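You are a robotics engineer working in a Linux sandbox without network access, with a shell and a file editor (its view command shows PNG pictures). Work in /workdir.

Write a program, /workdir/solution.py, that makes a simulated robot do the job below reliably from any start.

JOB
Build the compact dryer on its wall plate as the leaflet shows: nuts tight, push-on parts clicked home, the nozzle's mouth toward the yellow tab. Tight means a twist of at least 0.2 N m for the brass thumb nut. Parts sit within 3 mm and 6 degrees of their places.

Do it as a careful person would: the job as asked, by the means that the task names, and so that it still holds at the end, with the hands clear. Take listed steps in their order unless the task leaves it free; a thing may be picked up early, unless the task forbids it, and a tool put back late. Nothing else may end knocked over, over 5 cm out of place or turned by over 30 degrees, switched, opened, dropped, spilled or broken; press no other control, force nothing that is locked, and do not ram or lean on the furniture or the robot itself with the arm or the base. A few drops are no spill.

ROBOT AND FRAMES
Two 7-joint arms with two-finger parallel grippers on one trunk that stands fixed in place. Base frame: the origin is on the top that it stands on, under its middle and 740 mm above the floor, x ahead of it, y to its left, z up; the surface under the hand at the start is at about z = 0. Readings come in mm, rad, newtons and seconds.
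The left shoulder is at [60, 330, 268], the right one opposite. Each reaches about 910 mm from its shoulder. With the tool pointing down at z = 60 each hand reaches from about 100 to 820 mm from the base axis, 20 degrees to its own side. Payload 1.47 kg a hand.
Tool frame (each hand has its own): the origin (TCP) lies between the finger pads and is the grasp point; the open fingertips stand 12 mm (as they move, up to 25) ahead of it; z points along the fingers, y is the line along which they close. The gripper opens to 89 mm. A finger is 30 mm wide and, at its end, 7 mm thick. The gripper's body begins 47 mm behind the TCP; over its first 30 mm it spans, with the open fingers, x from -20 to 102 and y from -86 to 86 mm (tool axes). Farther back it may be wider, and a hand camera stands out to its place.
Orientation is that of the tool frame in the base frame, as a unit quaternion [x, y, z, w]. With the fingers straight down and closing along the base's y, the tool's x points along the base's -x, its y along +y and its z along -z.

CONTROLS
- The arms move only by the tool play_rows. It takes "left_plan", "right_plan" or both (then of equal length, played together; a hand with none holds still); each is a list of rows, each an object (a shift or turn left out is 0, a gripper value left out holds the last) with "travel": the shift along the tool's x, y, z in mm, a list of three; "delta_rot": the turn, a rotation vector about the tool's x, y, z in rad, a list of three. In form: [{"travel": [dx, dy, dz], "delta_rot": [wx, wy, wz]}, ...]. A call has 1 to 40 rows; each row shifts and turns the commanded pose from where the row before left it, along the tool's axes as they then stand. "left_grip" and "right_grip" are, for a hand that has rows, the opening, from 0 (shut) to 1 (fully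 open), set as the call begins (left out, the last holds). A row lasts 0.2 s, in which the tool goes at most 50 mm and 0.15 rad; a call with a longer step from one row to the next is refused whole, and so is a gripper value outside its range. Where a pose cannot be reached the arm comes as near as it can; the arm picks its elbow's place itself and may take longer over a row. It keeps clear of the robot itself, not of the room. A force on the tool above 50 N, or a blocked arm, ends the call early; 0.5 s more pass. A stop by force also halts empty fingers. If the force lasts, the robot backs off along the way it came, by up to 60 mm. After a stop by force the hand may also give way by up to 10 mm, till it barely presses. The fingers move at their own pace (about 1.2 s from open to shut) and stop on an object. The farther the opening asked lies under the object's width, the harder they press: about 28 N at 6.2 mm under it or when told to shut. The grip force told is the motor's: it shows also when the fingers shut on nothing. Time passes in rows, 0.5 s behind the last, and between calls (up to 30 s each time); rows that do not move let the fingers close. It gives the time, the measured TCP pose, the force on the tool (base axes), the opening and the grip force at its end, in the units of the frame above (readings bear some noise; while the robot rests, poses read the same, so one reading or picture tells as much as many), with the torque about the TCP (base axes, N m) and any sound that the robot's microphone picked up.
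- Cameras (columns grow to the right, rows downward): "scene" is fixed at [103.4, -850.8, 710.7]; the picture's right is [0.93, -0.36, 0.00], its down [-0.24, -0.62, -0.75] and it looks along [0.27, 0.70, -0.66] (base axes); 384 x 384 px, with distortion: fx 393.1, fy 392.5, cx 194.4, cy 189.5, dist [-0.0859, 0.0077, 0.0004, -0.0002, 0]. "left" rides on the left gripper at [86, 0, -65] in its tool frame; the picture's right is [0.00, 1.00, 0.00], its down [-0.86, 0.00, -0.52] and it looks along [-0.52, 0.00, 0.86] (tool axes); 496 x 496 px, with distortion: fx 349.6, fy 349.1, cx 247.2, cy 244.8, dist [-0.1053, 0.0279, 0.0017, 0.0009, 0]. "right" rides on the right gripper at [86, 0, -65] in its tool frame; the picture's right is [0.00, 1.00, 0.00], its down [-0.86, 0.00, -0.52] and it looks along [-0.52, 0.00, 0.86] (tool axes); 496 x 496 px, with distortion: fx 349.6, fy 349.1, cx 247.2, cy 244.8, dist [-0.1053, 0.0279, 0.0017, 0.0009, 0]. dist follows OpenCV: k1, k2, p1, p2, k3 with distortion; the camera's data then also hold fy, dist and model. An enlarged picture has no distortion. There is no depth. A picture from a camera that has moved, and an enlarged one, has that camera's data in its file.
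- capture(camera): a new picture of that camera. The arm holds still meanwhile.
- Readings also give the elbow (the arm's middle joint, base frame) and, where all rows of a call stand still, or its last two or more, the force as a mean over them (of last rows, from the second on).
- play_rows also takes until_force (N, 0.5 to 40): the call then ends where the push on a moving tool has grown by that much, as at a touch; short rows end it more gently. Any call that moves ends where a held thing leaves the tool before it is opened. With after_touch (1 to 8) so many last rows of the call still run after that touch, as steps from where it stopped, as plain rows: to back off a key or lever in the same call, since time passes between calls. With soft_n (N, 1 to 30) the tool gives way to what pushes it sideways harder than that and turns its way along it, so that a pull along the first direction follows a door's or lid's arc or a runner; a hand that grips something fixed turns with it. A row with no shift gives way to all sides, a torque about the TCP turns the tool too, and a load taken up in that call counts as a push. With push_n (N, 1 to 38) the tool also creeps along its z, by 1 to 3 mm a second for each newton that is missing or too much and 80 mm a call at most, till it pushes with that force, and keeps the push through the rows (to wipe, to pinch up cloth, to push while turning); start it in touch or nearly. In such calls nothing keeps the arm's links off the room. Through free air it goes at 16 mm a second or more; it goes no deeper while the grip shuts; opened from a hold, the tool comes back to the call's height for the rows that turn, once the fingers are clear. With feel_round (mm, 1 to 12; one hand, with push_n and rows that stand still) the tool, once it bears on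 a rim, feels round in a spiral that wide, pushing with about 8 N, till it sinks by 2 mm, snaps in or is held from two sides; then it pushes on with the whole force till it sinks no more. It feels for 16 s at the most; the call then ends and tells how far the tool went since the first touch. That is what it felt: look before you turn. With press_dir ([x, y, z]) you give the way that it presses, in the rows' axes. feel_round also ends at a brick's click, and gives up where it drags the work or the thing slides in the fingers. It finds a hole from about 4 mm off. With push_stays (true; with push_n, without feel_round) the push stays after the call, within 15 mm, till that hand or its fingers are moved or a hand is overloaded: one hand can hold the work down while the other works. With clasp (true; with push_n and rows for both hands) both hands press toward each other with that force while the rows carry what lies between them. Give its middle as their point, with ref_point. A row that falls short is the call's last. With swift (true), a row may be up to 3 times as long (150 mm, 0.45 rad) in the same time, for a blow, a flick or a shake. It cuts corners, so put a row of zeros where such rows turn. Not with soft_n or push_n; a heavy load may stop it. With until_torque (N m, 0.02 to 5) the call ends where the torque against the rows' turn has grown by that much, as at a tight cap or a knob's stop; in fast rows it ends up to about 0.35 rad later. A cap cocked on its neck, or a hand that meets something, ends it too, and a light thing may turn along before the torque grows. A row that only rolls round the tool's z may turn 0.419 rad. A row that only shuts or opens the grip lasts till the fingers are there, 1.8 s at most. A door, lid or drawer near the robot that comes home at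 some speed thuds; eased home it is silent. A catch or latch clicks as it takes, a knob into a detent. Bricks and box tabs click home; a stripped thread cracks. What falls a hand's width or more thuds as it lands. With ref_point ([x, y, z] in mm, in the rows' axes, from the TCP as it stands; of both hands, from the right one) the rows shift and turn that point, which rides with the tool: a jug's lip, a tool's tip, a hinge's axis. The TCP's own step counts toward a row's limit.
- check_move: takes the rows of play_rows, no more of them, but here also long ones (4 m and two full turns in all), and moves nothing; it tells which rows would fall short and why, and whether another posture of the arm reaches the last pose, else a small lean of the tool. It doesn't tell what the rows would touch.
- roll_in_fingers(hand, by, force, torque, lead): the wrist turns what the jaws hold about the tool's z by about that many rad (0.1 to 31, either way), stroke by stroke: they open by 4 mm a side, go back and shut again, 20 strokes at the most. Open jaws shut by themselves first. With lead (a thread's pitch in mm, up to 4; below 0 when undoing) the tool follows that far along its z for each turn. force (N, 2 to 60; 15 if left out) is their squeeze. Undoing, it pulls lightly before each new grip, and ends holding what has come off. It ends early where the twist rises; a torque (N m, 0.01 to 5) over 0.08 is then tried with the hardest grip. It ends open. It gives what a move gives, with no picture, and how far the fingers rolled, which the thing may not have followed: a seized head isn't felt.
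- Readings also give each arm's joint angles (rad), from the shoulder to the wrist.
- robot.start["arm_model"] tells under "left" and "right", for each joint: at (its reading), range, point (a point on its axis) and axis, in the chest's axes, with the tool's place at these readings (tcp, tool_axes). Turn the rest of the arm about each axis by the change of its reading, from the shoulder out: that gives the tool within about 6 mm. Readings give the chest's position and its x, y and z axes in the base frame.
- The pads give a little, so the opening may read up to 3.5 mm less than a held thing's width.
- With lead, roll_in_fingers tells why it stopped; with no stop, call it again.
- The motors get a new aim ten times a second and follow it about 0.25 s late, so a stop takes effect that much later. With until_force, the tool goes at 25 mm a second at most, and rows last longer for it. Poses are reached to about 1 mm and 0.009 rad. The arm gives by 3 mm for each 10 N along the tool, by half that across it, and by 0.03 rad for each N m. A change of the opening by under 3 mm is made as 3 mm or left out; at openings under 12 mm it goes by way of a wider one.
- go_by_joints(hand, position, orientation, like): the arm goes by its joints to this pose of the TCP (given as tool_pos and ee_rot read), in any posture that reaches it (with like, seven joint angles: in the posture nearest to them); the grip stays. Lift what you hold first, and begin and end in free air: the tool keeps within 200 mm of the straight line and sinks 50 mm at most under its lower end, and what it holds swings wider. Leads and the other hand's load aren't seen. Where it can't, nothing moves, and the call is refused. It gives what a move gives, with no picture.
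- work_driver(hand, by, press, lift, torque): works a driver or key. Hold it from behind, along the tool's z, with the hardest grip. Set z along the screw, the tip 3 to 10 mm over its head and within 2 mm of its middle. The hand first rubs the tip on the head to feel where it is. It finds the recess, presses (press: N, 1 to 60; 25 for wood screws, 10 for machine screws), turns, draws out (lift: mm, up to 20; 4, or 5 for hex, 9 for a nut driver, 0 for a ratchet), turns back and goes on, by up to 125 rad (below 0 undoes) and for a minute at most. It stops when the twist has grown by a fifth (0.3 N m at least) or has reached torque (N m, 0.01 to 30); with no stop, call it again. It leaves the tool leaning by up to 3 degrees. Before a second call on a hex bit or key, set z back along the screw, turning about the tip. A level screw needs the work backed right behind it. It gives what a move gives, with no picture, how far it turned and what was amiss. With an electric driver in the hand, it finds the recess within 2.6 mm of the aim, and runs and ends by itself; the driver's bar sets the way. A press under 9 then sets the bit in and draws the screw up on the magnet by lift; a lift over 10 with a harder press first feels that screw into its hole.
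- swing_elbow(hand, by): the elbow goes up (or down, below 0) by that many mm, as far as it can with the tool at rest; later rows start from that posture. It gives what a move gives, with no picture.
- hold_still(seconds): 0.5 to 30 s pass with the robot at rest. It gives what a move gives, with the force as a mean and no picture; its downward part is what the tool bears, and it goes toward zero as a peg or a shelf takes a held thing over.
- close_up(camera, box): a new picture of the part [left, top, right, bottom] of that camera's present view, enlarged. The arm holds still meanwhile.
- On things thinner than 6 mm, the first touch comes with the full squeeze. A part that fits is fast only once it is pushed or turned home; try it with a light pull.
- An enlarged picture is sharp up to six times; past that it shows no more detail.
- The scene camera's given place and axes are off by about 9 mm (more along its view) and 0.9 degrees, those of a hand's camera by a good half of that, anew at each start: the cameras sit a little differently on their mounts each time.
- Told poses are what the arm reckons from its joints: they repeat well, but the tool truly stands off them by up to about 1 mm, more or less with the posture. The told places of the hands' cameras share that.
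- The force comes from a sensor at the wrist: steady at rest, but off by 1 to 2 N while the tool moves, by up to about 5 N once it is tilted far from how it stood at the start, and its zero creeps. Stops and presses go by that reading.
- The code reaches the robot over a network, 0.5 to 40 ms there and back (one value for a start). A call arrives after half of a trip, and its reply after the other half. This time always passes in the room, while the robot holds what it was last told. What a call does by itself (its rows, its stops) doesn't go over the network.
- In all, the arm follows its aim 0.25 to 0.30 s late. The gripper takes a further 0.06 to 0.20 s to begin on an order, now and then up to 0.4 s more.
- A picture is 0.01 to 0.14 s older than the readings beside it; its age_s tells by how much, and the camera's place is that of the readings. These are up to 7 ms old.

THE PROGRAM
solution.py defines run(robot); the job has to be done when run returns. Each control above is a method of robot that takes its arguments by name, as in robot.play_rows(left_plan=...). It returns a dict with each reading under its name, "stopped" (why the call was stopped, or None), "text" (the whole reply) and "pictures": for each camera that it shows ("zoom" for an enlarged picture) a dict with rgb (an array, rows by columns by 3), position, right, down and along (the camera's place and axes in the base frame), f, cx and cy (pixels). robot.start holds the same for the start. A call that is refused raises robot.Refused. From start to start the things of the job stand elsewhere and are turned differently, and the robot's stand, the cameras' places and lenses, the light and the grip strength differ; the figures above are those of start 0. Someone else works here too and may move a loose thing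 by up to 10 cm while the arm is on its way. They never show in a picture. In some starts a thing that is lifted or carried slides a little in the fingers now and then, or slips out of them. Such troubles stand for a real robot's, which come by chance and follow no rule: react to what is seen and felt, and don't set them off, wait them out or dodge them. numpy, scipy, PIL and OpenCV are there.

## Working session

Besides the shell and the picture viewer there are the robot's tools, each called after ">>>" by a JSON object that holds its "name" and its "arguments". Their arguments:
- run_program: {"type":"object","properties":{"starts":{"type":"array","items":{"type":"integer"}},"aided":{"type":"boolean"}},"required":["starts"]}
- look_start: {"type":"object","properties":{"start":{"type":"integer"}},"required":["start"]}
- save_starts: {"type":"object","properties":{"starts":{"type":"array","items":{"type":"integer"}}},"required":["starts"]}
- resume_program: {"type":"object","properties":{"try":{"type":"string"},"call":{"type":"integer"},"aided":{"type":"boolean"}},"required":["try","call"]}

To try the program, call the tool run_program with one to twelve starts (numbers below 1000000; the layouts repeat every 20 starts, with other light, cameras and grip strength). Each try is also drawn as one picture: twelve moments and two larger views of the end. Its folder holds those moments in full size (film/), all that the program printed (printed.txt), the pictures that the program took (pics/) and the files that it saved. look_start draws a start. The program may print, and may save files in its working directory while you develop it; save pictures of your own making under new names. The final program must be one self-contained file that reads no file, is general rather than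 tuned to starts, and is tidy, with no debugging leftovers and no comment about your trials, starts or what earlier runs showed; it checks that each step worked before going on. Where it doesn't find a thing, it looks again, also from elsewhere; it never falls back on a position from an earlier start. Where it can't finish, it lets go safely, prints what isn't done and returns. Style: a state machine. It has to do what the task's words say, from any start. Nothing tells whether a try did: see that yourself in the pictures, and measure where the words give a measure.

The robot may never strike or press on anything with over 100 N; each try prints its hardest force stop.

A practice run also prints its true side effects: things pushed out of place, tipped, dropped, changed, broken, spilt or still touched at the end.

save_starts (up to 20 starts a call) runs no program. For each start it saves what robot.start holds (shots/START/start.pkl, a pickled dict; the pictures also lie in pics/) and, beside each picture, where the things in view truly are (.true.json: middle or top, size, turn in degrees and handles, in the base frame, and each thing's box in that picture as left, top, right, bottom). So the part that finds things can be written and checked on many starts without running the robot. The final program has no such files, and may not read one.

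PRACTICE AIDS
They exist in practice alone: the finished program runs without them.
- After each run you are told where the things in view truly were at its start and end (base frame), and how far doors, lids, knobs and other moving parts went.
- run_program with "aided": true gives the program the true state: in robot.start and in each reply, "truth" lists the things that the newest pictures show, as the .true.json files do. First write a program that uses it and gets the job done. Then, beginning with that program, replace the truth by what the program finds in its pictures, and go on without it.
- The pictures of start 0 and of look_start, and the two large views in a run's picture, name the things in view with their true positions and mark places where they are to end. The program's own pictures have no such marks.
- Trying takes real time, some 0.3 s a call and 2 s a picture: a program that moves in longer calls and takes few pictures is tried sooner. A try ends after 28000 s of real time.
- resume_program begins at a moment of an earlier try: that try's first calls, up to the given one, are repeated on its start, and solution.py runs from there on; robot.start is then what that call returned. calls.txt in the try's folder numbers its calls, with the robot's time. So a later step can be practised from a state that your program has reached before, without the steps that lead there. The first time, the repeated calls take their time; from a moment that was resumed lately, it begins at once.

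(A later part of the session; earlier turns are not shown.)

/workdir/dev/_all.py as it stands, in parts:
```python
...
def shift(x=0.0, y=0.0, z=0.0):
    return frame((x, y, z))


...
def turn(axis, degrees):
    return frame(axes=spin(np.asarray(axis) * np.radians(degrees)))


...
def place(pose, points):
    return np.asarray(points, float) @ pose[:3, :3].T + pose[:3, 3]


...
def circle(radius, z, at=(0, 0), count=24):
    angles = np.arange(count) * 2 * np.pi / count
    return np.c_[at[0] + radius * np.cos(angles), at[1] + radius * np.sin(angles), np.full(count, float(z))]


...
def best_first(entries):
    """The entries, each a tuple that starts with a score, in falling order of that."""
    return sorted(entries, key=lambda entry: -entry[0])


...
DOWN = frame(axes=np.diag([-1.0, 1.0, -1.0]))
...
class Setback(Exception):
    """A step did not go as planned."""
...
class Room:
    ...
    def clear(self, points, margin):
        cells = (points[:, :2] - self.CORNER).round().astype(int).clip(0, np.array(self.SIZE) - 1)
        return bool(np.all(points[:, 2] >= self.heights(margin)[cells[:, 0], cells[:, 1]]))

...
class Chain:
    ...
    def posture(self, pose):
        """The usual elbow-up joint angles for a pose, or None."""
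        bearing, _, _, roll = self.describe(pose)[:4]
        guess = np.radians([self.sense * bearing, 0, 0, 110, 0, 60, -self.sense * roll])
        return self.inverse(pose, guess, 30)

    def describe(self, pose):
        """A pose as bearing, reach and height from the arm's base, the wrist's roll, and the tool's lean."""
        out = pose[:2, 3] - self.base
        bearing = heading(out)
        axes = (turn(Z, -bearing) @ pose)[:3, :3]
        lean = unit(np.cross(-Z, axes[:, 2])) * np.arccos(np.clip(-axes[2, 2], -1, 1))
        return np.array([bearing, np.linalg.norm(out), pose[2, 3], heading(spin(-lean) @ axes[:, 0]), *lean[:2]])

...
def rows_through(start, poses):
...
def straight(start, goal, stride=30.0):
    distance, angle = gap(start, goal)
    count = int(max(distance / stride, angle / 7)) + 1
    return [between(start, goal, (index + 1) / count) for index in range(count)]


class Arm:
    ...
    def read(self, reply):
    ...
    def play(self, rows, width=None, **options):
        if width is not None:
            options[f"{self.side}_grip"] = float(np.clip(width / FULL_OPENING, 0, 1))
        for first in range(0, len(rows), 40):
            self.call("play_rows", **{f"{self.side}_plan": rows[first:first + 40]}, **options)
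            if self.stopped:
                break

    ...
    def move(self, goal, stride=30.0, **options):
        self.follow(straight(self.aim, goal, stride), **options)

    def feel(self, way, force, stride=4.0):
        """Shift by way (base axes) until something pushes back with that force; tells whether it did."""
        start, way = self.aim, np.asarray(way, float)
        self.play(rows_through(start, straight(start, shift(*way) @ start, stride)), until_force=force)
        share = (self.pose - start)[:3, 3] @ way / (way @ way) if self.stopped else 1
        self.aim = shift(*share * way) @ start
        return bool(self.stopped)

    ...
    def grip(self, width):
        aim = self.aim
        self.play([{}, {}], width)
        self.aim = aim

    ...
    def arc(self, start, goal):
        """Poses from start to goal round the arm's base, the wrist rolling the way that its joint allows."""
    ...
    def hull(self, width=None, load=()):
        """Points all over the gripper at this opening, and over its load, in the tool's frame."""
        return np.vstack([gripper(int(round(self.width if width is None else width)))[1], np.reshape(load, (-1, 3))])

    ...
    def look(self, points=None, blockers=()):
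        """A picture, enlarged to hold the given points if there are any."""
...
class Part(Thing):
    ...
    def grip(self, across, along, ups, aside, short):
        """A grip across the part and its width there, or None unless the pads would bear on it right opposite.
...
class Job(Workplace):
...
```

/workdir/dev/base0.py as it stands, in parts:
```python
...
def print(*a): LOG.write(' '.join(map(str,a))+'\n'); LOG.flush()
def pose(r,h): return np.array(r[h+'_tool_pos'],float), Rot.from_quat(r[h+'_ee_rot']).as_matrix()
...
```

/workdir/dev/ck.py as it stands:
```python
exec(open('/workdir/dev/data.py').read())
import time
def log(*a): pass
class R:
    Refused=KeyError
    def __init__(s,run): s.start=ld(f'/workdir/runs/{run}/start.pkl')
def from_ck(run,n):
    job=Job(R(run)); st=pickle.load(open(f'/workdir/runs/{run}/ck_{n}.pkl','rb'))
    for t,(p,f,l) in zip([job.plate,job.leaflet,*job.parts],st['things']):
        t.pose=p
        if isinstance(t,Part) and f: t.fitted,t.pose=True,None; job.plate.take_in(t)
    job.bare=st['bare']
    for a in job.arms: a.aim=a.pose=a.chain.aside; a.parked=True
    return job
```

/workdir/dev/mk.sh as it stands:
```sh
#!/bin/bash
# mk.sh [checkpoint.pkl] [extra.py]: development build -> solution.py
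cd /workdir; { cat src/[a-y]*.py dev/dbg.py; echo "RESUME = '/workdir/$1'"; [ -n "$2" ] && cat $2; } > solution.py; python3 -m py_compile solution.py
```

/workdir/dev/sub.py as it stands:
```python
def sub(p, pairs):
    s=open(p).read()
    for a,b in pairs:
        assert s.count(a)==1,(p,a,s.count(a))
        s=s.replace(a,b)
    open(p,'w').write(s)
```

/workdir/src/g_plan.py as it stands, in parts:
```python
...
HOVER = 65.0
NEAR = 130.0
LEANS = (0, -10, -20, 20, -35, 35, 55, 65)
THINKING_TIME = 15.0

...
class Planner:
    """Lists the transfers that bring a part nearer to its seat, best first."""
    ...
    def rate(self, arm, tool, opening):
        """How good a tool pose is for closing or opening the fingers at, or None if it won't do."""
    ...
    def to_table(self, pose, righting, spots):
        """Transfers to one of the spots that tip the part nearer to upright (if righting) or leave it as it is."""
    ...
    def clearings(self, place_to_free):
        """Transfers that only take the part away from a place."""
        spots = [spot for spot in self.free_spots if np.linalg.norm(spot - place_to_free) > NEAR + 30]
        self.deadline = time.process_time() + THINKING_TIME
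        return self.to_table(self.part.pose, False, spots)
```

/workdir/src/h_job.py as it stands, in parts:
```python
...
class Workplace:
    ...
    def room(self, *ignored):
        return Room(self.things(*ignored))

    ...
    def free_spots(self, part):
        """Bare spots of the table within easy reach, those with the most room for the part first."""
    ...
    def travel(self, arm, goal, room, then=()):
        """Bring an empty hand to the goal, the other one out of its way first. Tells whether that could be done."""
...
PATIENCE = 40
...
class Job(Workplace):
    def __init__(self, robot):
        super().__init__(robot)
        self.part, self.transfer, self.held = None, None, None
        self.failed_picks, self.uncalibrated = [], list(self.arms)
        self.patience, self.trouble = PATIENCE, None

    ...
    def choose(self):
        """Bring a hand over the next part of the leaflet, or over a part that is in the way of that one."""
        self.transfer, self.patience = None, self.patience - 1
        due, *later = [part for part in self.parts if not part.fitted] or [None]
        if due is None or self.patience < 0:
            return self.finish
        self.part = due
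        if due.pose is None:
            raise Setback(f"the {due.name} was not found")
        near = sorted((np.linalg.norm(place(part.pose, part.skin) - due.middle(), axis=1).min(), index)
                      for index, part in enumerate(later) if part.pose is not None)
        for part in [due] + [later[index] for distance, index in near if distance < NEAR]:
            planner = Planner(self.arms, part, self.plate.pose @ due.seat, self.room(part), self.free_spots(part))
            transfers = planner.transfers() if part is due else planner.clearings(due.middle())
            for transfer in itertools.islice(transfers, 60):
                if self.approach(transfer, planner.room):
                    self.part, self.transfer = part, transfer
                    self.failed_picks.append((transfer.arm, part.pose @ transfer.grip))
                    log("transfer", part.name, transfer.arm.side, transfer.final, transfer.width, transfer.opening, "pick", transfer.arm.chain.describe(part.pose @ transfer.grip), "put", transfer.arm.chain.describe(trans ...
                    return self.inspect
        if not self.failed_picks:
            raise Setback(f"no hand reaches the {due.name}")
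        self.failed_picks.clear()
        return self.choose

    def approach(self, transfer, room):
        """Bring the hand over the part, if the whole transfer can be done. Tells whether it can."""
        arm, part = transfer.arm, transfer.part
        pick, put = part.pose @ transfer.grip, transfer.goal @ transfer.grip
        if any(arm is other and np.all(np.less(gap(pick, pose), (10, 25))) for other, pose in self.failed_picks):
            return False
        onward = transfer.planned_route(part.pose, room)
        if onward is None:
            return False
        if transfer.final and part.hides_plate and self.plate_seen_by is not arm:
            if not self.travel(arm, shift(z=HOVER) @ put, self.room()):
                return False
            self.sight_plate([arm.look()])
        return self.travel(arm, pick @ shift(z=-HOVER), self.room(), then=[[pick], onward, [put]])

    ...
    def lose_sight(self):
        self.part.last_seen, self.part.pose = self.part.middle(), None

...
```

```bash
cd /workdir; cat dev/sub.py; sed -n 1,75p src/a_geometry.py
```

```text
def sub(p, pairs):
    s=open(p).read()
    for a,b in pairs:
        assert s.count(a)==1,(p,a,s.count(a))
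        s=s.replace(a,b)
    open(p,'w').write(s)
"""Builds the compact dryer on its wall plate, in the leaflet's order.

The hand cameras find the plate and the parts by their colours and by fitting models of their edges. A part that
lies on its side is first stood up on the table. Each part is then measured in the fingers, lowered into its seat by
touch, clicked home or screwed tight, and checked. The states are the methods of Job, at the end of this file.
"""

import collections
import copy
import functools
import itertools
import time

import cv2
import numpy as np
from scipy import ndimage
from scipy.spatial import ConvexHull
from scipy.spatial.transform import Rotation

# ---------------------------------------------------------------------------
# Poses: 4 x 4 matrices, lengths in mm, angles in degrees unless named rad
# ---------------------------------------------------------------------------

X, Y, Z = np.eye(3)


def frame(position=(0, 0, 0), axes=None):
    pose = np.eye(4)
    pose[:3, 3] = position
    if axes is not None:
        pose[:3, :3] = axes
    return pose


def shift(x=0.0, y=0.0, z=0.0):
    return frame((x, y, z))


def spin(rotvec):
    return cv2.Rodrigues(np.asarray(rotvec, float))[0]


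def turn(axis, degrees):
    return frame(axes=spin(np.asarray(axis) * np.radians(degrees)))


def rotvec_of(axes):
    return Rotation.from_matrix(axes[:3, :3]).as_rotvec()


def invert(pose):
    return frame(-pose[:3, :3].T @ pose[:3, 3], pose[:3, :3].T)


def place(pose, points):
    return np.asarray(points, float) @ pose[:3, :3].T + pose[:3, 3]


def nudge(pose, step):
    """The pose shifted by step[:3] and turned about its own origin by step[3:] (rad), in the outer axes."""
    return frame(pose[:3, 3] + step[:3], spin(step[3:]) @ pose[:3, :3])


def between(start, end, share):
    return nudge(start, share * np.r_[end[:3, 3] - start[:3, 3], rotvec_of(end @ invert(start))])


def gap(a, b):
    """Distance (mm) and angle (degrees) between two poses."""
    return np.linalg.norm(a[:3, 3] - b[:3, 3]), np.degrees(np.linalg.norm(rotvec_of(a @ invert(b))))


def heading(vector):
    return np.degrees(np.arctan2(vector[1], vector[0]))
```

```bash
cd /workdir; python3 - <<'E'
exec(open('dev/sub.py').read())
sub('src/g_plan.py',[("NEAR = 130.0\n","NEAR = 130.0\nDRAG = 90.0\n"),
("""        return self.to_table(self.part.pose, False, spots)
""","""        return self.to_table(self.part.pose, False, spots)

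    def drags(self):
        \"\"\"Ways to draw the part into the open with the shut fingertips on its top, best first: (arm, tool, way).\"\"\"
        body, middle, found = place(self.part.pose, self.part.fine_skin), self.part.middle() * (1, 1, 0), []
        top = body[body[:, 2] > body[:, 2].max() - 1]
        ways = [way for way in circle(DRAG, 0, count=16)
                if all(self.room.clear(body + share * way + 3 * Z, 2) for share in np.linspace(0.25, 1, 6))]
        if ways and self.free_spots:
            way = min(ways, key=lambda way: np.linalg.norm(middle + way - self.free_spots, axis=1).min())
            rim = top[(top @ circle(1, 0, count=6).T).argmax(0)]
            turns = itertools.product(self.arms, range(0, 360, 30), (0, 20, 35, 50), (0, 180))
            for arm, bearing, lean, roll in turns:
                axes = turn(Z, bearing) @ turn(Y, lean) @ DOWN @ turn(Z, roll)
                hand = place(axes, arm.hull(0))
                tip = hand[hand[:, 2] < hand[:, 2].min() + 0.5].mean(0)
                for point in 0.55 * rim + 0.45 * top.mean(0):
                    tool = shift(*point - tip) @ axes
                    rating = self.rate(arm, tool, 0)
                    if rating is not None and self.rate(arm, shift(*way) @ tool, 0) is not None:
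                        found.append((rating - lean / 20, arm, tool, way))
        return [entry[1:] for entry in best_first(found)]
""")])
sub('src/h_job.py',[("""        if not self.failed_picks:
            raise Setback(f"no hand reaches the {due.name}")
        self.failed_picks.clear()
        return self.choose
""","""        worth_repeating = self.failed_picks and self.patience > PATIENCE / 2
        self.failed_picks.clear()
        return self.choose if worth_repeating else self.drag

    def drag(self):
        \"\"\"Where no grip is to be had, press on the part's top with the shut fingers and draw it into the open.\"\"\"
        part = self.part
        for arm, tool, way in Planner(self.arms, part, None, self.room(part), self.free_spots(part)).drags()[:60]:
            if self.travel(arm, tool @ shift(z=-HOVER), self.room(), then=[[tool], [shift(*way) @ tool]]):
                log("drag", arm.side, arm.chain.describe(tool), way)  #DEV
                self.lose_sight()
                arm.grip(0)
                arm.move(shift(z=8) @ tool)
                if arm.feel(-14 * Z, 3, stride=1.5):
                    rows = rows_through(arm.aim, straight(arm.aim, shift(*way) @ arm.aim, 6))
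                    arm.play(rows, push_n=4, press_dir=(-arm.aim[2, :3]).tolist())
                    part.last_seen += way
                arm.move(shift(z=8) @ arm.pose)
                return self.back_off
        raise Setback(f"no hand reaches the {part.name}")
""")])
E
grep -n "def best_first" -A3 src/*.py; cat > /tmp/t3.py <<'E'
exec(open('/workdir/dev/ck.py').read())
np.set_printoptions(precision=2,suppress=True,linewidth=160)
job=from_ck('027_start99',170); p=job.parts[1]
t=time.process_time()
d=Planner(job.arms,p,None,job.room(p),job.free_spots(p)).drags()
print(len(d),time.process_time()-t)
for arm,tool,way in d[:12]: print(arm.side,arm.chain.describe(tool),tool[:3,3],tool[:3,2],way)
E
python3 /tmp/t3.py; dev/mk.sh runs/027_start99/ck_170.pkl
```

```text
src/d_search.py:12:def best_first(entries):
src/d_search.py-13-    """The entries, each a tuple that starts with a score, in falling order of that."""
src/d_search.py-14-    return sorted(entries, key=lambda entry: -entry[0])
src/d_search.py-15-
4 0.404215966
right [112.43  95.66  44.33  37.57  -0.37   0.48] [  23.3  -241.67   44.33] [ 0.5  -0.29 -0.82] [63.64 63.64  0.  ]
right [110.94  95.37  44.33 -50.94   0.47   0.38] [  25.71 -241.03   44.33] [-0.29 -0.5  -0.82] [63.64 63.64  0.  ]
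right [120.02  87.02  44.66  29.98  -0.31   0.53] [  16.26 -254.76   44.66] [ 0.5  -0.29 -0.82] [63.64 63.64  0.  ]
right [120.02  87.02  44.66  29.98  -0.31   0.53] [  16.26 -254.76   44.66] [ 0.5  -0.29 -0.82] [63.64 63.64  0.  ]
```

```bash
cd /workdir; python3 - <<'E'
exec(open('dev/sub.py').read())
sub('src/g_plan.py',[("range(0, 360, 30), (0, 20, 35, 50), (0, 180))","range(0, 360, 20), (0, 20, 32, 42, 52), (0, 180))"),
("rim = top[(top @ circle(1, 0, count=6).T).argmax(0)]","rim = top[np.unique((top @ circle(1, 0, count=8).T).argmax(0))]")])
E
python3 /tmp/t3.py; cat > /tmp/stop3.py <<'E'

_ch = Job.choose
def _choose(self):
    if sum(p.fitted for p in self.parts) >= STOP_AT: return self.finish
    return _ch(self)
Job.choose = _choose
E
(cat /tmp/stop3.py; echo "STOP_AT=2") > /tmp/x.py; dev/mk.sh runs/027_start99/ck_170.pkl /tmp/x.py
```

```text
30 0.9962876940000001
left [-92.76 566.64  42.56 -47.24  -0.67  -0.62] [  32.54 -236.08   42.56] [-0.6  -0.51 -0.62] [63.64 63.64  0.  ]
left [-92.81 567.    42.89 -47.19  -0.67  -0.62] [  32.   -236.42   42.89] [-0.6  -0.51 -0.62] [63.64 63.64  0.  ]
left [-91.49 571.76  42.64 -28.51  -0.43  -0.8 ] [  44.97 -241.67   42.64] [-0.39 -0.68 -0.62] [63.64 63.64  0.  ]
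left [-91.48 572.25  42.89 -28.52  -0.43  -0.8 ] [  45.   -242.16   42.89] [-0.39 -0.68 -0.62] [63.64 63.64  0.  ]
left [-91.21 573.95  42.64 -48.79  -0.68  -0.6 ] [  47.65 -243.92   42.64] [-0.6  -0.51 -0.62] [63.64 63.64  0.  ]
left [-91.21 574.44  42.89 -48.79  -0.68  -0.6 ] [  47.68 -244.41   42.89] [-0.6  -0.51 -0.62] [63.64 63.64  0.  ]
left [-93.11 569.92  43.9  133.11  -0.54  -0.5 ] [  28.85 -239.18   43.9 ] [-0.51 -0.43 -0.74] [63.64 63.64  0.  ]
left [-93.17 570.29  44.23 133.17  -0.53  -0.5 ] [  28.3  -239.52   44.23] [-0.51 -0.43 -0.74] [63.64 63.64  0.  ]
right [114.07  97.84  43.9   45.93  -0.53   0.51] [  19.9  -240.76   43.9 ] [ 0.63 -0.23 -0.74] [63.64 63.64  0.  ]
right [114.44  97.76  44.23  45.56  -0.52   0.51] [  19.35 -241.1    44.23] [ 0.63 -0.23 -0.74] [63.64 63.64  0.  ]
right [109.36  97.6   43.9  -49.36   0.56   0.48] [  27.45 -238.01   43.9 ] [-0.33 -0.58 -0.74] [63.64 63.64  0.  ]
right [109.72  97.47  44.23 -49.72   0.56   0.47] [  26.91 -238.35   44.23] [-0.33 -0.58 -0.74] [63.64 63.64  0.  ]
```

>>> {"name": "resume_program", "arguments": {"try": "027_start99", "call": 170, "aided": true}}

```text
start 99: the program ran to its end; ended at 382 s after 439 calls; force stops 0; side effects: none; picture: runs/029_start99/film.png
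truly, at the start (base frame, mm): white capacitor middle [331.0, -255.0, 26.0], turned -74.0 degrees; fan motor middle [216.0, -246.0, 27.0], turned -31.0 degrees; black fan housing middle [520.0, -415.0, 30.0], turned 177.0 degrees; blue timer middle [258.0, 143.0, 14.0], turned 170.0 degrees; red fuse carrier middle [230.0, 243.0, 7.0], turned -148.0 degrees; orange fan middle [352.0, -390.0, 11.0], turned -138.0 degrees; brass thumb nut middle [191.0, -151.0, 10.0], turned -74.0 degrees; brass thumb nut middle [443.0, -282.0, 10.0], turned 32.0 degrees; yellow air filter middle [231.0, -423.0, 9.0], turned 178.0 degrees; brown heater middle [431.0, 122.0, 20.0], turned 155.0 degrees; white dryer cover middle [490.0, 289.0, 56.0], turned 179.0 degrees; air nozzle middle [121.0, 47.0, 21.0], turned -170.0 degrees; teal button cap middle [325.0, -175.0, 10.0], turned 169.0 degrees; dryer leaflet middle [593.0, -64.0, 133.0], turned -91.0 degrees; dryer wall plate middle [307.0, -10.0, 41.0], turned -90.0 degrees
truly, at the end (base frame, mm): white capacitor middle [331.0, -255.0, 26.0], turned -74.0 degrees; fan motor middle [216.0, -246.0, 27.0], turned -31.0 degrees; black fan housing middle [520.0, -415.0, 30.0], turned 177.0 degrees; blue timer middle [258.0, 143.0, 14.0], turned 170.0 degrees; red fuse carrier middle [265.0, 52.0, 20.0], turned 90.0 degrees; orange fan middle [352.0, -390.0, 11.0], turned -138.0 degrees; brass thumb nut middle [191.0, -151.0, 10.0], turned -74.0 degrees; brass thumb nut middle [443.0, -282.0, 10.0], turned 32.0 degrees; yellow air filter middle [231.0, -423.0, 9.0], turned 178.0 degrees; brown heater middle [431.0, 122.0, 20.0], turned 155.0 degrees; white dryer cover middle [490.0, 290.0, 56.0], turned 179.0 degrees; air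 nozzle middle [121.0, 47.0, 21.0], turned -170.0 degrees; teal button cap middle [325.0, -175.0, 10.0], turned 169.0 degrees; white valve head middle [365.0, 640.0, 26.0], turned -90.0 degrees; white valve head middle [365.0, 690.0, 26.0], turned -90.0 degrees; white valve head middle [365.0, 590.0, 26.0], turned -90.0 degrees
Not fitted: terminal block, timer, motor, capacitor, fan, fan housing, thumb nut, thumb nut, heater, air filter, cover, button cap, nozzle (no hand reaches the terminal block).
```

```bash
cd /workdir; grep -v "^  ov\|miss\|shows\|hold " runs/029_start99/log.txt | cut -c1-200 | head -24; grep -c check: runs/029_start99/log.txt; grep -n "^drag" runs/029_start99/log.txt | head
```

```text
STATE _choose None
  #172 check: right hand would fall short: row 18, 19, 20, 21, 22, 23, 24, 25, 26, 27, 28, 29, 30, 31, 32, 33, 34, 35, 36 (row 18: the arm would meet the robot's body; short by 57.0 mm and 0.0 rad; an
STATE drag terminal block
  #174 t246.1 play r plan=12 [460.5, -167.5, 208.6] F [-0.3, 0.2, 0.0] w 88.9 e564 
  #175 t248.9 play r plan=11 [478.0, -434.1, 319.2] F [-0.3, -0.3, 0.3] w 88.9 e565 
  #176 t251.7 play r plan=11 [336.7, -660.1, 429.6] F [-0.4, -0.5, -0.1] w 88.9 e565 
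  #177 check: left hand would fall short: row 18 (row 18: the arm would meet the robot's body; short by 27.0 mm and 0.0 rad; another posture of the arm reaches the last pose)
  #178 check: left hand would fall short: row 18 (row 18: the arm would meet the robot's body; short by 27.0 mm and 0.0 rad; another posture of the arm reaches the last pose)
  #179 check: left hand would fall short: row 18 (row 18: the arm would meet the robot's body; short by 23.0 mm and 0.0 rad; another posture of the arm reaches the last pose)
  #180 check: left hand would fall short: row 18 (row 18: the arm would meet the robot's body; short by 24.0 mm and 0.0 rad; another posture of the arm reaches the last pose)
  #181 check: left hand would fall short: row 18 (row 18: the arm would meet the robot's body; short by 41.0 mm and 0.0 rad; another posture of the arm reaches the last pose)
  #182 check: left hand would fall short: row 18 (row 18: the arm would meet the robot's body; short by 41.0 mm and 0.0 rad; another posture of the arm reaches the last pose)
  #183 check: left hand would fall short: row 18 (row 18: the arm would meet the robot's body; short by 37.0 mm and 0.0 rad; another posture of the arm reaches the last pose)
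  #184 check: left hand would fall short: row 18 (row 18: the arm would meet the robot's body; short by 38.0 mm and 0.0 rad; another posture of the arm reaches the last pose)
  #185 check: right hand would fall short: row 18, 19 (row 18: the arm would meet the robot's body; short by 57.0 mm and 0.0 rad; another posture of the arm reaches the last pose)
  #186 check: right hand would fall short: row 18, 19 (row 18: the arm would meet the robot's body; short by 57.0 mm and 0.0 rad; another posture of the arm reaches the last pose)
  #187 check: right hand would fall short: row 18 (row 18: the arm would meet the robot's body; short by 33.0 mm and 0.0 rad; another posture of the arm reaches the last pose)
  #188 check: right hand would fall short: row 18 (row 18: the arm would meet the robot's body; short by 33.0 mm and 0.0 rad; another posture of the arm reaches the last pose)
  #189 check: left hand would fall short: row 18 (row 18: the arm would meet the robot's body; short by 53.0 mm and 0.0 rad; another posture of the arm reaches the last pose)
  #190 check: left hand would fall short: row 18 (row 18: the arm would meet the robot's body; short by 54.0 mm and 0.0 rad; another posture of the arm reaches the last pose)
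  #191 check: right hand would fall short: row 18, 19 (row 18: the arm would meet the robot's body; short by 46.0 mm and 0.0 rad; another posture of the arm reaches the last pose)
  #192 check: right hand would fall short: row 18, 19 (row 18: the arm would meet the robot's body; short by 45.0 mm and 0.0 rad; another posture of the arm reaches the last pose)
  #193 check: right hand would fall short: row 18 (row 18: the arm would meet the robot's body; short by 19.0 mm and 0.0 rad; another posture of the arm reaches the last pose)
  #194 check: right hand would fall short: row 18 (row 18: the arm would meet the robot's body; short by 20.0 mm and 0.0 rad; another posture of the arm reaches the last pose)
434
```

```bash
cd /workdir; cat > /tmp/x_map.py <<'E'

def _probe(self):
    part = self.parts[1]; room = self.room(part)
    body = place(part.pose, part.fine_skin); top = body[body[:, 2] > body[:, 2].max() - 1]
    base = self.arms[1].chain.base
    far = top[np.linalg.norm(top[:, :2] - base, axis=1).argmax()]
    for arm in self.arms[::-1]:
        for yaw in range(0, 360, 30):
            if self.travel(arm, shift(230, -150, 150) @ turn(Z, yaw) @ DOWN, self.room()) : break
        for width in (0, 89):
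            arm.grip(width)
            for share in (0.8,):
              point = share * far + (1 - share) * top.mean(0)
              for lean in (20, 32, 42, 52):
                for roll in (0, 90, 180, 270):
                    res = ""
                    for bearing in range(30, 181, 15):
                        axes = turn(Z, bearing) @ turn(Y, lean) @ DOWN @ turn(Z, roll)
                        hand = place(axes, arm.hull(0))
                        tool = shift(*point - hand[hand[:, 2] < hand[:, 2].min() + 0.5].mean(0)) @ axes
                        if arm.chain.posture(tool) is None: res += "-  "; continue
                        hover = tool @ shift(z=-65)
                        poses = arm.arc(arm.pose, hover)[::3] + [hover, tool]
                        try: t = arm.robot._r.check_move(**{f"{arm.side}_plan": rows_through(arm.pose, poses[-40:])})["text"]
                        except Exception as e: t = "short refused"
                        res += "." if "short" not in t else ("B" if "body" in t else "A" if "other arm" in t else "x") 
                        res += ("r" if Planner(self.arms, part, None, room, []).rate(arm, tool, 0) is not None else " ") + " "
                    log("MAP", arm.side, width, lean, "%3d" % roll, res)
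Job.choose = _probe
E
dev/mk.sh runs/027_start99/ck_170.pkl /tmp/x_map.py
```

```text
(no output)
```

>>> {"name": "resume_program", "arguments": {"try": "027_start99", "call": 170}}

```text
start 99: the program ran to its end; ended at 286 s after 430 calls; force stops 0; side effects: none; picture: runs/030_start99/film.png
truly, at the start (base frame, mm): white capacitor middle [331.0, -255.0, 26.0], turned -74.0 degrees; fan motor middle [216.0, -246.0, 27.0], turned -31.0 degrees; black fan housing middle [520.0, -415.0, 30.0], turned 177.0 degrees; blue timer middle [258.0, 143.0, 14.0], turned 170.0 degrees; red fuse carrier middle [230.0, 243.0, 7.0], turned -148.0 degrees; orange fan middle [352.0, -390.0, 11.0], turned -138.0 degrees; brass thumb nut middle [191.0, -151.0, 10.0], turned -74.0 degrees; brass thumb nut middle [443.0, -282.0, 10.0], turned 32.0 degrees; yellow air filter middle [231.0, -423.0, 9.0], turned 178.0 degrees; brown heater middle [431.0, 122.0, 20.0], turned 155.0 degrees; white dryer cover middle [490.0, 289.0, 56.0], turned 179.0 degrees; air nozzle middle [121.0, 47.0, 21.0], turned -170.0 degrees; teal button cap middle [325.0, -175.0, 10.0], turned 169.0 degrees; dryer leaflet middle [593.0, -64.0, 133.0], turned -91.0 degrees; dryer wall plate middle [307.0, -10.0, 41.0], turned -90.0 degrees
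truly, at the end (base frame, mm): white capacitor middle [331.0, -255.0, 26.0], turned -74.0 degrees; fan motor middle [216.0, -246.0, 27.0], turned -31.0 degrees; black fan housing middle [520.0, -415.0, 30.0], turned 177.0 degrees; blue timer middle [258.0, 143.0, 14.0], turned 170.0 degrees; red fuse carrier middle [265.0, 52.0, 20.0], turned 90.0 degrees; orange fan middle [352.0, -390.0, 11.0], turned -138.0 degrees; brass thumb nut middle [191.0, -151.0, 10.0], turned -74.0 degrees; brass thumb nut middle [443.0, -282.0, 10.0], turned 32.0 degrees; yellow air filter middle [231.0, -423.0, 9.0], turned 178.0 degrees; brown heater middle [431.0, 122.0, 20.0], turned 155.0 degrees; white dryer cover middle [490.0, 290.0, 56.0], turned 179.0 degrees; air nozzle middle [121.0, 47.0, 21.0], turned -170.0 degrees; teal button cap middle [325.0, -175.0, 10.0], turned 169.0 degrees; dryer wall plate middle [307.0, -10.0, 41.0], turned -90.0 degrees; dryer leaflet middle [593.0, -64.0, 133.0], turned -91.0 degrees
```

```bash
cd /workdir; grep MAP runs/030_start99/log.txt | cut -c5-120 > /tmp/m.txt; paste <(sed -n 1,16p /tmp/m.txt) <(sed -n 17,32p /tmp/m.txt);  paste <(sed -n 33,48p /tmp/m.txt) <(sed -n 49,64p /tmp/m.txt)
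```

```text
right 0 20   0 -  -  -  -  -  -  -  -  -  -  -  	right 89 20   0 -  -  -  -  -  -  -  -  -  -  -  
right 0 20  90 -  -  -  -  -  -  -  -  -  -  -  	right 89 20  90 -  -  -  -  -  -  -  -  -  -  -  
right 0 20 180 -  -  -  -  -  -  -  -  -  -  -  	right 89 20 180 -  -  -  -  -  -  -  -  -  -  -  
right 0 20 270 -  -  -  -  -  -  -  -  -  -  -  	right 89 20 270 -  -  -  -  -  -  -  -  -  -  -  
right 0 32   0 -  -  -  -  -  -  -  -  -  -  -  	right 89 32   0 -  -  -  -  -  -  -  -  -  -  -  
right 0 32  90 -  -  -  .r .  .r .r .r .r -  -  	right 89 32  90 -  -  -  Br B  Br Br Br Br -  -  
right 0 32 180 -  -  -  Br Br Br Br .r .r -  -  	right 89 32 180 -  -  -  Br .r .r Br Br Br -  -  
right 0 32 270 -  -  -  .r .  .r .r .r .r -  -  	right 89 32 270 -  -  -  Br B  Br Br Br Br -  -  
right 0 42   0 -  -  -  -  -  -  -  -  -  -  -  	right 89 42   0 -  -  -  -  -  -  -  -  -  -  -  
right 0 42  90 .r .r .r .r .  B  B  Br .r .r Br 	right 89 42  90 .r Br Br Br B  B  B  Br Br .r Br 
right 0 42 180 B  .r .r .r .  B  B  Br .r .r Br 	right 89 42 180 B  Br Br Br .  B  B  Br Br Br Br 
right 0 42 270 B  .r .r .r .  B  B  Br .r .r .r 	right 89 42 270 B  Br Br Br B  B  B  Br Br .r .r 
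right 0 52   0 -  -  -  -  -  -  -  -  -  -  -  	right 89 52   0 -  -  -  -  -  -  -  -  -  -  -  
right 0 52  90 .r .r .r .  B  B  B  Br Br Br .r 	right 89 52  90 .r Br Br B  B  B  B  Br Br Br .r 
right 0 52 180 -  -  -  -  -  -  -  -  -  -  -  	right 89 52 180 -  -  -  -  -  -  -  -  -  -  -  
right 0 52 270 B  .r .r .  B  B  B  Br Br Br .r 	right 89 52 270 B  Br Br B  B  B  B  Br Br Br .r 
left 0 20   0 A  A  A  A  A  A  A  A  A  A  A  	left 89 20   0 A  A  A  A  A  A  A  A  A  A  A  
left 0 20  90 -  -  B  B  B  B  B  A  A  A  A  	left 89 20  90 -  -  A  A  A  A  A  A  A  A  A  
left 0 20 180 A  A  A  -  -  A  A  A  A  A  A  	left 89 20 180 A  A  A  -  -  A  A  A  A  A  A  
left 0 20 270 A  A  A  A  A  A  -  -  -  -  -  	left 89 20 270 A  A  A  A  A  A  -  -  -  -  -  
left 0 32   0 B  .  B  B  A  B  A  A  A  A  A  	left 89 32   0 B  B  B  B  A  B  A  A  A  A  A  
left 0 32  90 -  -  -  -  .  .  .  .  A  A  A  	left 89 32  90 -  -  -  -  B  B  B  B  A  A  A  
left 0 32 180 A  A  A  A  -  B  B  .  A  A  A  	left 89 32 180 A  A  A  A  -  .  B  A  A  A  A  
left 0 32 270 A  A  A  A  A  -  -  -  -  -  A  	left 89 32 270 A  A  A  A  A  -  -  -  -  -  A  
left 0 42   0 B  .  .  .  .  B  B  A  A  A  Ar 	left 89 42   0 B  B  B  B  .  B  B  A  A  A  Ar 
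left 0 42  90 -  -  -  -  .  B  B  B  .  A  A  	left 89 42  90 -  -  -  -  B  B  B  B  B  A  A  
left 0 42 180 A  A  A  A  -  B  B  B  .  A  Ar 	left 89 42 180 A  A  A  A  -  B  B  B  A  A  Ar 
left 0 42 270 A  A  A  A  A  -  -  -  -  -  A  	left 89 42 270 A  A  A  A  A  -  -  -  -  -  A  
left 0 52   0 Br .r .  -  B  -  B  A  A  A  A  	left 89 52   0 Br Br B  -  B  -  B  A  A  A  A  
left 0 52  90 -  -  -  -  B  B  B  B  .  A  A  	left 89 52  90 -  -  -  -  B  B  B  B  B  A  A  
left 0 52 180 A  A  A  A  -  A  A  A  A  A  A  	left 89 52 180 A  A  A  A  -  A  A  A  A  A  A  
left 0 52 270 Ar Ar A  -  A  -  -  -  -  -  A  	left 89 52 270 Ar Ar A  -  A  -  -  -  -  -  A  
```

```bash
cd /workdir; cat > /tmp/x_map.py <<'E'

def _probe(self):
    part = self.parts[1]; room = self.room(part)
    body = place(part.pose, part.fine_skin); top = body[body[:, 2] > body[:, 2].max() - 1]
    base = self.arms[1].chain.base
    far = top[np.linalg.norm(top[:, :2] - base, axis=1).argmax()]
    for arm in self.arms[1:]:
        for yaw in range(0, 360, 30):
            if self.travel(arm, shift(230, -150, 150) @ turn(Z, yaw) @ DOWN, self.room()) : break
        for width in (0, 1):
            for share in (0.8,):
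              point = share * far + (1 - share) * top.mean(0)
              for lean in (32,):
                for roll in (90, 180):
                    res = ""
                    for bearing in range(30, 181, 15):
                        axes = turn(Z, bearing) @ turn(Y, lean) @ DOWN @ turn(Z, roll)
                        hand = place(axes, arm.hull(0))
                        tool = shift(*point - hand[hand[:, 2] < hand[:, 2].min() + 0.5].mean(0)) @ axes
                        if arm.chain.posture(tool) is None: res += "-  "; continue
                        hover = tool @ shift(z=-65)
                        poses = arm.arc(arm.pose, hover)[::3] + [hover, tool]
                        try: t = arm.robot._r.check_move(**{f"{arm.side}_plan": rows_through(arm.pose, poses[-40:]), f"{arm.side}_grip": width})["text"]
                        except Exception as e: t = "short refused"; log("MAP", repr(e)[:150])
                        res += "." if "short" not in t else ("B" if "body" in t else "A" if "other arm" in t else "x") 
                        res += "  "
                    log("MAP", arm.side, width, lean, "%3d" % roll, res)
Job.choose = _probe
E
dev/mk.sh runs/027_start99/ck_170.pkl /tmp/x_map.py
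```

```text
(no output)
```

>>> {"name": "resume_program", "arguments": {"try": "027_start99", "call": 170}}

```text
start 99: the program ran to its end; ended at 244 s after 27 calls; force stops 0; side effects: none; picture: runs/031_start99/film.png
truly, at the start (base frame, mm): white capacitor middle [331.0, -255.0, 26.0], turned -74.0 degrees; fan motor middle [216.0, -246.0, 27.0], turned -31.0 degrees; black fan housing middle [520.0, -415.0, 30.0], turned 177.0 degrees; blue timer middle [258.0, 143.0, 14.0], turned 170.0 degrees; red fuse carrier middle [230.0, 243.0, 7.0], turned -148.0 degrees; orange fan middle [352.0, -390.0, 11.0], turned -138.0 degrees; brass thumb nut middle [191.0, -151.0, 10.0], turned -74.0 degrees; brass thumb nut middle [443.0, -282.0, 10.0], turned 32.0 degrees; yellow air filter middle [231.0, -423.0, 9.0], turned 178.0 degrees; brown heater middle [431.0, 122.0, 20.0], turned 155.0 degrees; white dryer cover middle [490.0, 289.0, 56.0], turned 179.0 degrees; air nozzle middle [121.0, 47.0, 21.0], turned -170.0 degrees; teal button cap middle [325.0, -175.0, 10.0], turned 169.0 degrees; dryer leaflet middle [593.0, -64.0, 133.0], turned -91.0 degrees; dryer wall plate middle [307.0, -10.0, 41.0], turned -90.0 degrees
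truly, at the end (base frame, mm): white capacitor middle [331.0, -255.0, 26.0], turned -74.0 degrees; fan motor middle [216.0, -246.0, 27.0], turned -31.0 degrees; black fan housing middle [520.0, -415.0, 30.0], turned 177.0 degrees; blue timer middle [258.0, 143.0, 14.0], turned 170.0 degrees; red fuse carrier middle [265.0, 52.0, 20.0], turned 90.0 degrees; orange fan middle [352.0, -390.0, 11.0], turned -138.0 degrees; brass thumb nut middle [191.0, -151.0, 10.0], turned -74.0 degrees; brass thumb nut middle [443.0, -282.0, 10.0], turned 32.0 degrees; yellow air filter middle [231.0, -423.0, 9.0], turned 178.0 degrees; brown heater middle [431.0, 122.0, 20.0], turned 155.0 degrees; white dryer cover middle [490.0, 290.0, 56.0], turned 179.0 degrees; teal button cap middle [325.0, -175.0, 10.0], turned 169.0 degrees; dryer wall plate middle [307.0, -10.0, 41.0], turned -90.0 degrees; dryer leaflet middle [593.0, -64.0, 133.0], turned -91.0 degrees; white valve head middle [365.0, 640.0, 26.0], turned -90.0 degrees; white valve head middle [365.0, 690.0, 26.0], turned -90.0 degrees
```

```bash
cd /workdir; grep MAP runs/031_start99/log.txt | cut -c5-160 | uniq | head
```

```text
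right 0 32  90 -  -  -  B  B  B  B  B  B  -  -  
right 0 32 180 -  -  -  B  .  .  B  B  B  -  -  
right 1 32  90 -  -  -  B  B  B  B  B  B  -  -  
right 1 32 180 -  -  -  B  .  .  B  B  B  -  -  
```

```bash
cd /workdir; python3 - <<'E'
s=open('src/g_plan.py').read()
s=s[:s.index("    def drags(self):")]+'''    def drags(self, arm):
        """Ways to draw the part into the open with the shut fingertips on its top, best first: (rating, tool, way)."""
        body, middle, found = place(self.part.pose, self.part.fine_skin), self.part.middle() * (1, 1, 0), []
        top = body[body[:, 2] > body[:, 2].max() - 1]
        points = 0.7 * top[np.unique((top @ circle(1, 0, count=8).T).argmax(0))] + 0.3 * top.mean(0)
        ways = [way for way in circle(DRAG, 0, count=16)
                if all(self.room.clear(body + share * way + 3 * Z, 2) for share in np.linspace(0.25, 1, 6))]
        if ways and self.free_spots:
            way = min(ways, key=lambda way: np.linalg.norm(middle + way - self.free_spots, axis=1).min())
            for bearing, lean, roll in itertools.product(range(0, 360, 30), (0, 20, 32, 45), (0, 90, 180, 270)):
                axes = turn(Z, bearing) @ turn(Y, lean) @ DOWN @ turn(Z, roll)
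                hand = place(axes, arm.hull(0))
                tip = hand[hand[:, 2] < hand[:, 2].min() + 0.5].mean(0)
                for tool in (shift(*point - tip) @ axes for point in points):
                    rating = self.rate(arm, tool, 0)
                    if rating is not None and self.rate(arm, shift(*way) @ tool, 0) is not None:
                        found.append((rating - lean / 20, tool, way))
        return best_first(found)
'''
open('src/g_plan.py','w').write(s)
s=open('src/h_job.py').read()
a=s.index("    def drag(self):"); b=s.index("    def approach(self")
s=s[:a]+'''    def reach_into_corner(self):
        """Where no grip is to be had, bring the shut fingers over the part; so they may come nearer to the robot."""
        part = self.part
        planner = Planner(self.arms, part, None, self.room(part), self.free_spots(part))
        for arm in sorted(self.arms, key=lambda arm: np.linalg.norm(part.middle()[:2] - arm.chain.base)):
            width = arm.width
            arm.grip(0)
            for _, tool, way in planner.drags(arm)[:40]:
                if self.travel(arm, tool @ shift(z=-HOVER), self.room(), then=[[tool], [shift(*way) @ tool]]):
                    log("drag", arm.side, arm.chain.describe(tool), way)  #DEV
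                    self.stroke = tool, way
                    return self.drag
            arm.grip(width)
        raise Setback(f"no hand reaches the {part.name}")

    def drag(self):
        """Press lightly on the part's top and draw it into the open."""
        arm, (tool, way) = self.arm, self.stroke
        self.lose_sight()
        arm.move(tool @ shift(z=-10))
        if arm.feel(17 * tool[:3, 2], 3, stride=1.5):
            rows = rows_through(arm.aim, straight(arm.aim, shift(*way) @ arm.aim, 6))
            arm.play(rows, push_n=4, press_dir=(-arm.aim[2, :3]).tolist())
            self.part.last_seen += way
        return self.back_off

'''+s[b:]
s=s.replace("return self.choose if worth_repeating else self.drag","return self.choose if worth_repeating else self.reach_into_corner")
s=s.replace("self.part, self.transfer, self.held = None, None, None","self.part, self.transfer, self.held, self.stroke = None, None, None, None")
open('src/h_job.py','w').write(s)
E
sed -i 's/\.drags()/.drags(job.arms[1])/; s/for arm,tool,way in d/arm=job.arms[1]\nfor r,tool,way in d/' /tmp/t3.py; python3 /tmp/t3.py | head -5; dev/mk.sh runs/027_start99/ck_170.pkl /tmp/x.py
```

```text
38 0.8571869299999999
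right [114.15 102.59  43.5   35.85  -0.46   0.64] [  17.83 -236.48   43.5 ] [ 0.61 -0.35 -0.71] [63.64 63.64  0.  ]
right [114.6  102.48  43.92  35.4   -0.45   0.64] [  17.14 -236.92   43.92] [ 0.61 -0.35 -0.71] [63.64 63.64  0.  ]
right [118.2  101.93  38.2  -28.2   -0.69   0.37] [  11.63 -240.27   38.2 ] [ 0.71 -0.   -0.71] [63.64 63.64  0.  ]
right [118.66 101.88  38.62 -28.66  -0.69   0.38] [  10.94 -240.7    38.62] [ 0.71 -0.   -0.71] [63.64 63.64  0.  ]
```

>>> {"name": "resume_program", "arguments": {"try": "027_start99", "call": 170, "aided": true}}

```text
start 99: the program ran to its end; ended at 510 s after 165 calls; force stops 0; side effects: none; picture: runs/032_start99/film.png
truly, at the start (base frame, mm): white capacitor middle [331.0, -255.0, 26.0], turned -74.0 degrees; fan motor middle [216.0, -246.0, 27.0], turned -31.0 degrees; black fan housing middle [520.0, -415.0, 30.0], turned 177.0 degrees; blue timer middle [258.0, 143.0, 14.0], turned 170.0 degrees; red fuse carrier middle [230.0, 243.0, 7.0], turned -148.0 degrees; orange fan middle [352.0, -390.0, 11.0], turned -138.0 degrees; brass thumb nut middle [191.0, -151.0, 10.0], turned -74.0 degrees; brass thumb nut middle [443.0, -282.0, 10.0], turned 32.0 degrees; yellow air filter middle [231.0, -423.0, 9.0], turned 178.0 degrees; brown heater middle [431.0, 122.0, 20.0], turned 155.0 degrees; white dryer cover middle [490.0, 289.0, 56.0], turned 179.0 degrees; air nozzle middle [121.0, 47.0, 21.0], turned -170.0 degrees; teal button cap middle [325.0, -175.0, 10.0], turned 169.0 degrees; dryer leaflet middle [593.0, -64.0, 133.0], turned -91.0 degrees; dryer wall plate middle [307.0, -10.0, 41.0], turned -90.0 degrees
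truly, at the end (base frame, mm): white capacitor middle [331.0, -255.0, 26.0], turned -74.0 degrees; fan motor middle [216.0, -246.0, 27.0], turned -31.0 degrees; black fan housing middle [520.0, -415.0, 30.0], turned 177.0 degrees; blue timer middle [258.0, 143.0, 14.0], turned 170.0 degrees; green terminal block middle [255.0, -70.0, 18.0], turned 90.0 degrees; red fuse carrier middle [265.0, 52.0, 20.0], turned 90.0 degrees; orange fan middle [352.0, -390.0, 11.0], turned -138.0 degrees; brass thumb nut middle [191.0, -151.0, 10.0], turned -74.0 degrees; brass thumb nut middle [443.0, -282.0, 10.0], turned 32.0 degrees; yellow air filter middle [231.0, -423.0, 9.0], turned 178.0 degrees; brown heater middle [431.0, 122.0, 20.0], turned 155.0 degrees; white dryer cover middle [490.0, 290.0, 56.0], turned 179.0 degrees; air nozzle middle [121.0, 47.0, 21.0], turned -170.0 degrees; teal button cap middle [325.0, -175.0, 10.0], turned 169.0 degrees; blue valve knob middle [280.0, 627.0, 8.0], turned -90.0 degrees; blue valve knob middle [450.0, 660.0, 8.0], turned -90.0 degrees
Not fitted: timer, motor, capacitor, fan, fan housing, thumb nut, thumb nut, heater, air filter, cover, button cap, nozzle (None).
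```

```bash
cd /workdir; grep -v "^  ov\|miss\|shows\|hold \|check:" runs/032_start99/log.txt | cut -c1-160 | head -32; grep -c check: runs/032_start99/log.txt
```

```text
STATE _choose None
STATE reach_into_corner terminal block
  #173 t244.2 play r plan=2 grip=0.0 [266.7, 50.7, 89.2] F [-0.3, -0.5, 0.1] w 0.0 e552 J[ 0.2  0.2  0.9  2.4 -0.2  0.7 -0.4] 
  #175 t247.9 play r plan=10 [270.0, -6.4, 154.5] F [-0.1, -0.6, 0.2] w 0.0 e560 J[ 0.2 -0.2  0.9  2.4  0.   0.9 -0.8] 
  #176 t250.4 play r plan=10 [129.6, -176.0, 156.9] F [-0.5, -0.6, 0.1] w 0.0 e451 J[ 1.  -1.   0.9  2.9  0.1  1.3 -1.1] 
  #177 t251.8 swin r by=77.67 [129.9, -175.9, 157.2] F [-0.1, -0.5, 0.2] w 0.0 e525 
  #178 t254.4 play r plan=10 [-22.2, -213.5, 90.0] F [-1.0, -0.5, 0.0] w 0.0 e563 
drag right [114.15 102.59  43.5   35.85  -0.46   0.64] [63.64 63.64  0.  ]
STATE drag terminal block
  #179 t255.4 play r plan=2 [12.0, -232.8, 50.4] F [-0.8, -0.7, 0.4] w 0.0 e564 
  #180 t257.8 play r plan=12 until_force=3 [17.9, -236.5, 43.9] F [-0.6, -0.7, 0.4] w 0.0 e564 stopped in row 9 (right hand): FORCE
  #181 t261.5 play r plan=16 push_n=4 press_dir=[0.7068253822029399, 0.00010800282343420429, 0.7073880599847993] [81.0, -173.1, 34.8] F [-0.3, -0.8, -0.1] w 0.0
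STATE back_off terminal block
  #183 t262.7 play r plan=3 [40.6, -150.6, 80.8] F [-0.6, -0.6, -0.2] w 0.0 e564 
STATE survey terminal block
  #185 t266.3 play r plan=8 [80.4, -170.1, 259.1] F [-0.1, -0.6, 0.0] w 0.0 e486 
  #186 t268.5 play r plan=8 [121.5, -215.9, 420.3] F [-0.8, -0.2, 0.6] w 0.0 e393 
  #187 t270.2 swin r by=79.55 [121.5, -215.9, 420.4] F [-0.3, -0.4, 0.6] w 0.0 e468 
  #188 t272.4 play r plan=2 grip=1.0 [121.6, -216.0, 420.3] F [-0.7, -0.4, 0.6] w 88.9 e468 
  #191 t274.2 play r plan=3 [122.0, -216.7, 337.0] F [-0.5, -0.3, 0.7] w 88.9 e438 
  #194 t277.6 play r plan=13 [146.5, -199.6, 333.8] F [-0.9, -0.6, 0.6] w 88.9 e397 
  #195 t280.5 play r plan=12 [172.0, -186.8, 329.9] F [-0.8, -0.4, 0.3] w 88.9 e307 
  #196 t282.5 swin r by=138.71 [172.3, -187.2, 329.4] F [-0.6, -0.5, 0.3] w 88.9 e440 
  #199 t285.6 play r plan=12 [98.0, -151.8, 329.7] F [-0.5, -0.4, 0.1] w 88.9 e443 
  #200 t288.4 play r plan=11 [22.9, -151.4, 329.9] F [-0.3, -0.4, 0.5] w 88.9 e441 
HUNT 1 terminal block [  92.76 -189.35   25.  ] 125 3 TRUE [[38.0, -240.0, 8.0]]
hunted terminal block 0.8 [  41.1  -240.29   15.71] [ 0.45  0.88 -0.13] False
  #203 t321.8 play r plan=14 [232.1, -126.6, 364.5] F [-0.4, -0.6, 0.3] w 88.9 e505 
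  #204 t325.2 play r plan=14 [409.8, -343.3, 398.2] F [0.0, -0.4, 0.1] w 88.9 e534 
  #205 t328.3 play r plan=13 [335.5, -660.1, 430.4] F [-0.5, -0.3, 0.2] w 88.9 e545 J[ 0.6 -0.4 -1.1  1.6 -0.4  1.8  0.3] 
  #206 t330.8 go_b r  [335.9, -659.4, 429.6] F [-0.6, -0.6, 0.3] w 88.9 e565 
  #228 t338.0 play r plan=9 [305.8, -474.7, 419.6] F [-0.3, -0.5, 0.3] w 88.9 e454 
29
```

```bash
cd /workdir; cat > /tmp/x_map.py <<'E'

def _probe(self):
    part = self.parts[2]; arm = self.arms[0]
    def true():
        arm.look(); arm.robot.capture(camera="scene")
        return np.array([t["centre"] for t in arm.robot.truth if "timer" in t["name"]][0])
    sign = 1
    arm.grip(0)
    here = part.middle()
    for lean, roll, force in ((0, 0, 4), (32, 0, 4), (32, 90, 4), (45, 90, 4), (32, 180, 4), (32, 90, 8), (32, 90, 2), (45, 180, 4)):
        part.pose = shift(*(here - part.middle()) * (1, 1, 0)) @ part.pose
        axes = turn(Z, 135) @ turn(Y, lean) @ DOWN @ turn(Z, roll)
        hand = place(axes, arm.hull(0))
        tool = shift(*here * (1, 1, 2) - hand[hand[:, 2] < hand[:, 2].min() + 0.5].mean(0)) @ axes
        if not self.travel(arm, shift(z=30) @ tool, self.room()): log("MAP no", lean, roll); continue
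        way = sign * np.array([-10, 40, 0.]); sign = -sign
        arm.feel(-40 * Z, 3, stride=1.5); z = arm.pose[2, 3]
        arm.play(rows_through(arm.aim, straight(arm.aim, shift(*way) @ arm.aim, 6)), push_n=force, press_dir=(-arm.aim[2, :3]).tolist())
        f, dz = arm.force, arm.pose[2, 3] - z
        arm.move(shift(z=60) @ arm.pose)
        now = true(); log("MAP", lean, roll, force, way, now - here, f, dz); here = now
Job.choose = _probe
E
dev/mk.sh runs/027_start99/ck_170.pkl /tmp/x_map.py
```

```text
(no output)
```

>>> {"name": "resume_program", "arguments": {"try": "027_start99", "call": 170, "aided": true}}

```text
start 99: the program ran to its end; ended at 267 s after 16 calls; force stops 0; side effects: none; picture: runs/033_start99/film.png
truly, at the start (base frame, mm): white capacitor middle [331.0, -255.0, 26.0], turned -74.0 degrees; fan motor middle [216.0, -246.0, 27.0], turned -31.0 degrees; black fan housing middle [520.0, -415.0, 30.0], turned 177.0 degrees; blue timer middle [258.0, 143.0, 14.0], turned 170.0 degrees; red fuse carrier middle [230.0, 243.0, 7.0], turned -148.0 degrees; orange fan middle [352.0, -390.0, 11.0], turned -138.0 degrees; brass thumb nut middle [191.0, -151.0, 10.0], turned -74.0 degrees; brass thumb nut middle [443.0, -282.0, 10.0], turned 32.0 degrees; yellow air filter middle [231.0, -423.0, 9.0], turned 178.0 degrees; brown heater middle [431.0, 122.0, 20.0], turned 155.0 degrees; white dryer cover middle [490.0, 289.0, 56.0], turned 179.0 degrees; air nozzle middle [121.0, 47.0, 21.0], turned -170.0 degrees; teal button cap middle [325.0, -175.0, 10.0], turned 169.0 degrees; dryer leaflet middle [593.0, -64.0, 133.0], turned -91.0 degrees; dryer wall plate middle [307.0, -10.0, 41.0], turned -90.0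 degrees
truly, at the end (base frame, mm): white capacitor middle [331.0, -255.0, 26.0], turned -74.0 degrees; fan motor middle [216.0, -246.0, 27.0], turned -31.0 degrees; black fan housing middle [520.0, -415.0, 30.0], turned 177.0 degrees; blue timer middle [249.0, 181.0, 14.0], turned 169.0 degrees; red fuse carrier middle [265.0, 52.0, 20.0], turned 90.0 degrees; orange fan middle [352.0, -390.0, 11.0], turned -138.0 degrees; brass thumb nut middle [191.0, -151.0, 10.0], turned -74.0 degrees; brass thumb nut middle [443.0, -282.0, 10.0], turned 32.0 degrees; yellow air filter middle [231.0, -423.0, 9.0], turned 178.0 degrees; brown heater middle [431.0, 122.0, 20.0], turned 155.0 degrees; white dryer cover middle [490.0, 290.0, 56.0], turned 179.0 degrees; air nozzle middle [121.0, 47.0, 21.0], turned -170.0 degrees; teal button cap middle [325.0, -175.0, 10.0], turned 169.0 degrees; dryer wall plate middle [307.0, -10.0, 41.0], turned -90.0 degrees; orange flow limiter middle [205.0, 540.0, 9.0], turned -90.0 degrees; dryer leaflet middle [593.0, -64.0, 133.0], turned -91.0 degrees
```

```bash
cd /workdir; grep MAP runs/033_start99/log.txt | cut -c5-160 | uniq | head
```

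```text
0 0 4 [-10.  40.   0.] [-10.88  38.85  -0.03] [ 0.3 -1.8  4.5] 0.0
no 32 0
no 32 90
no 45 90
no 32 180
no 32 90
no 45 180
```

```bash
cd /workdir; sed -i 's/turn(Z, 135) @ turn(Y, lean)/turn(Z, 60 if roll < 180 else 100) @ turn(Y, lean)/; s/if not self.travel(arm, shift(z=30) @ tool, self.room()): log("MAP no", lean, roll); continue/if not self.travel(arm, shift(z=30) @ tool, self.room(part)): log("MAP no", lean, roll, arm.chain.describe(tool), self.room(part).clearance(place(tool, arm.hull(0))), arm.reaches([tool], self.room(part))); continue/; s/((0, 0, 4), (32, 0, 4)/((32, 0, 4)/' /tmp/x_map.py; dev/mk.sh runs/027_start99/ck_170.pkl /tmp/x_map.py
```

```text
(no output)
```

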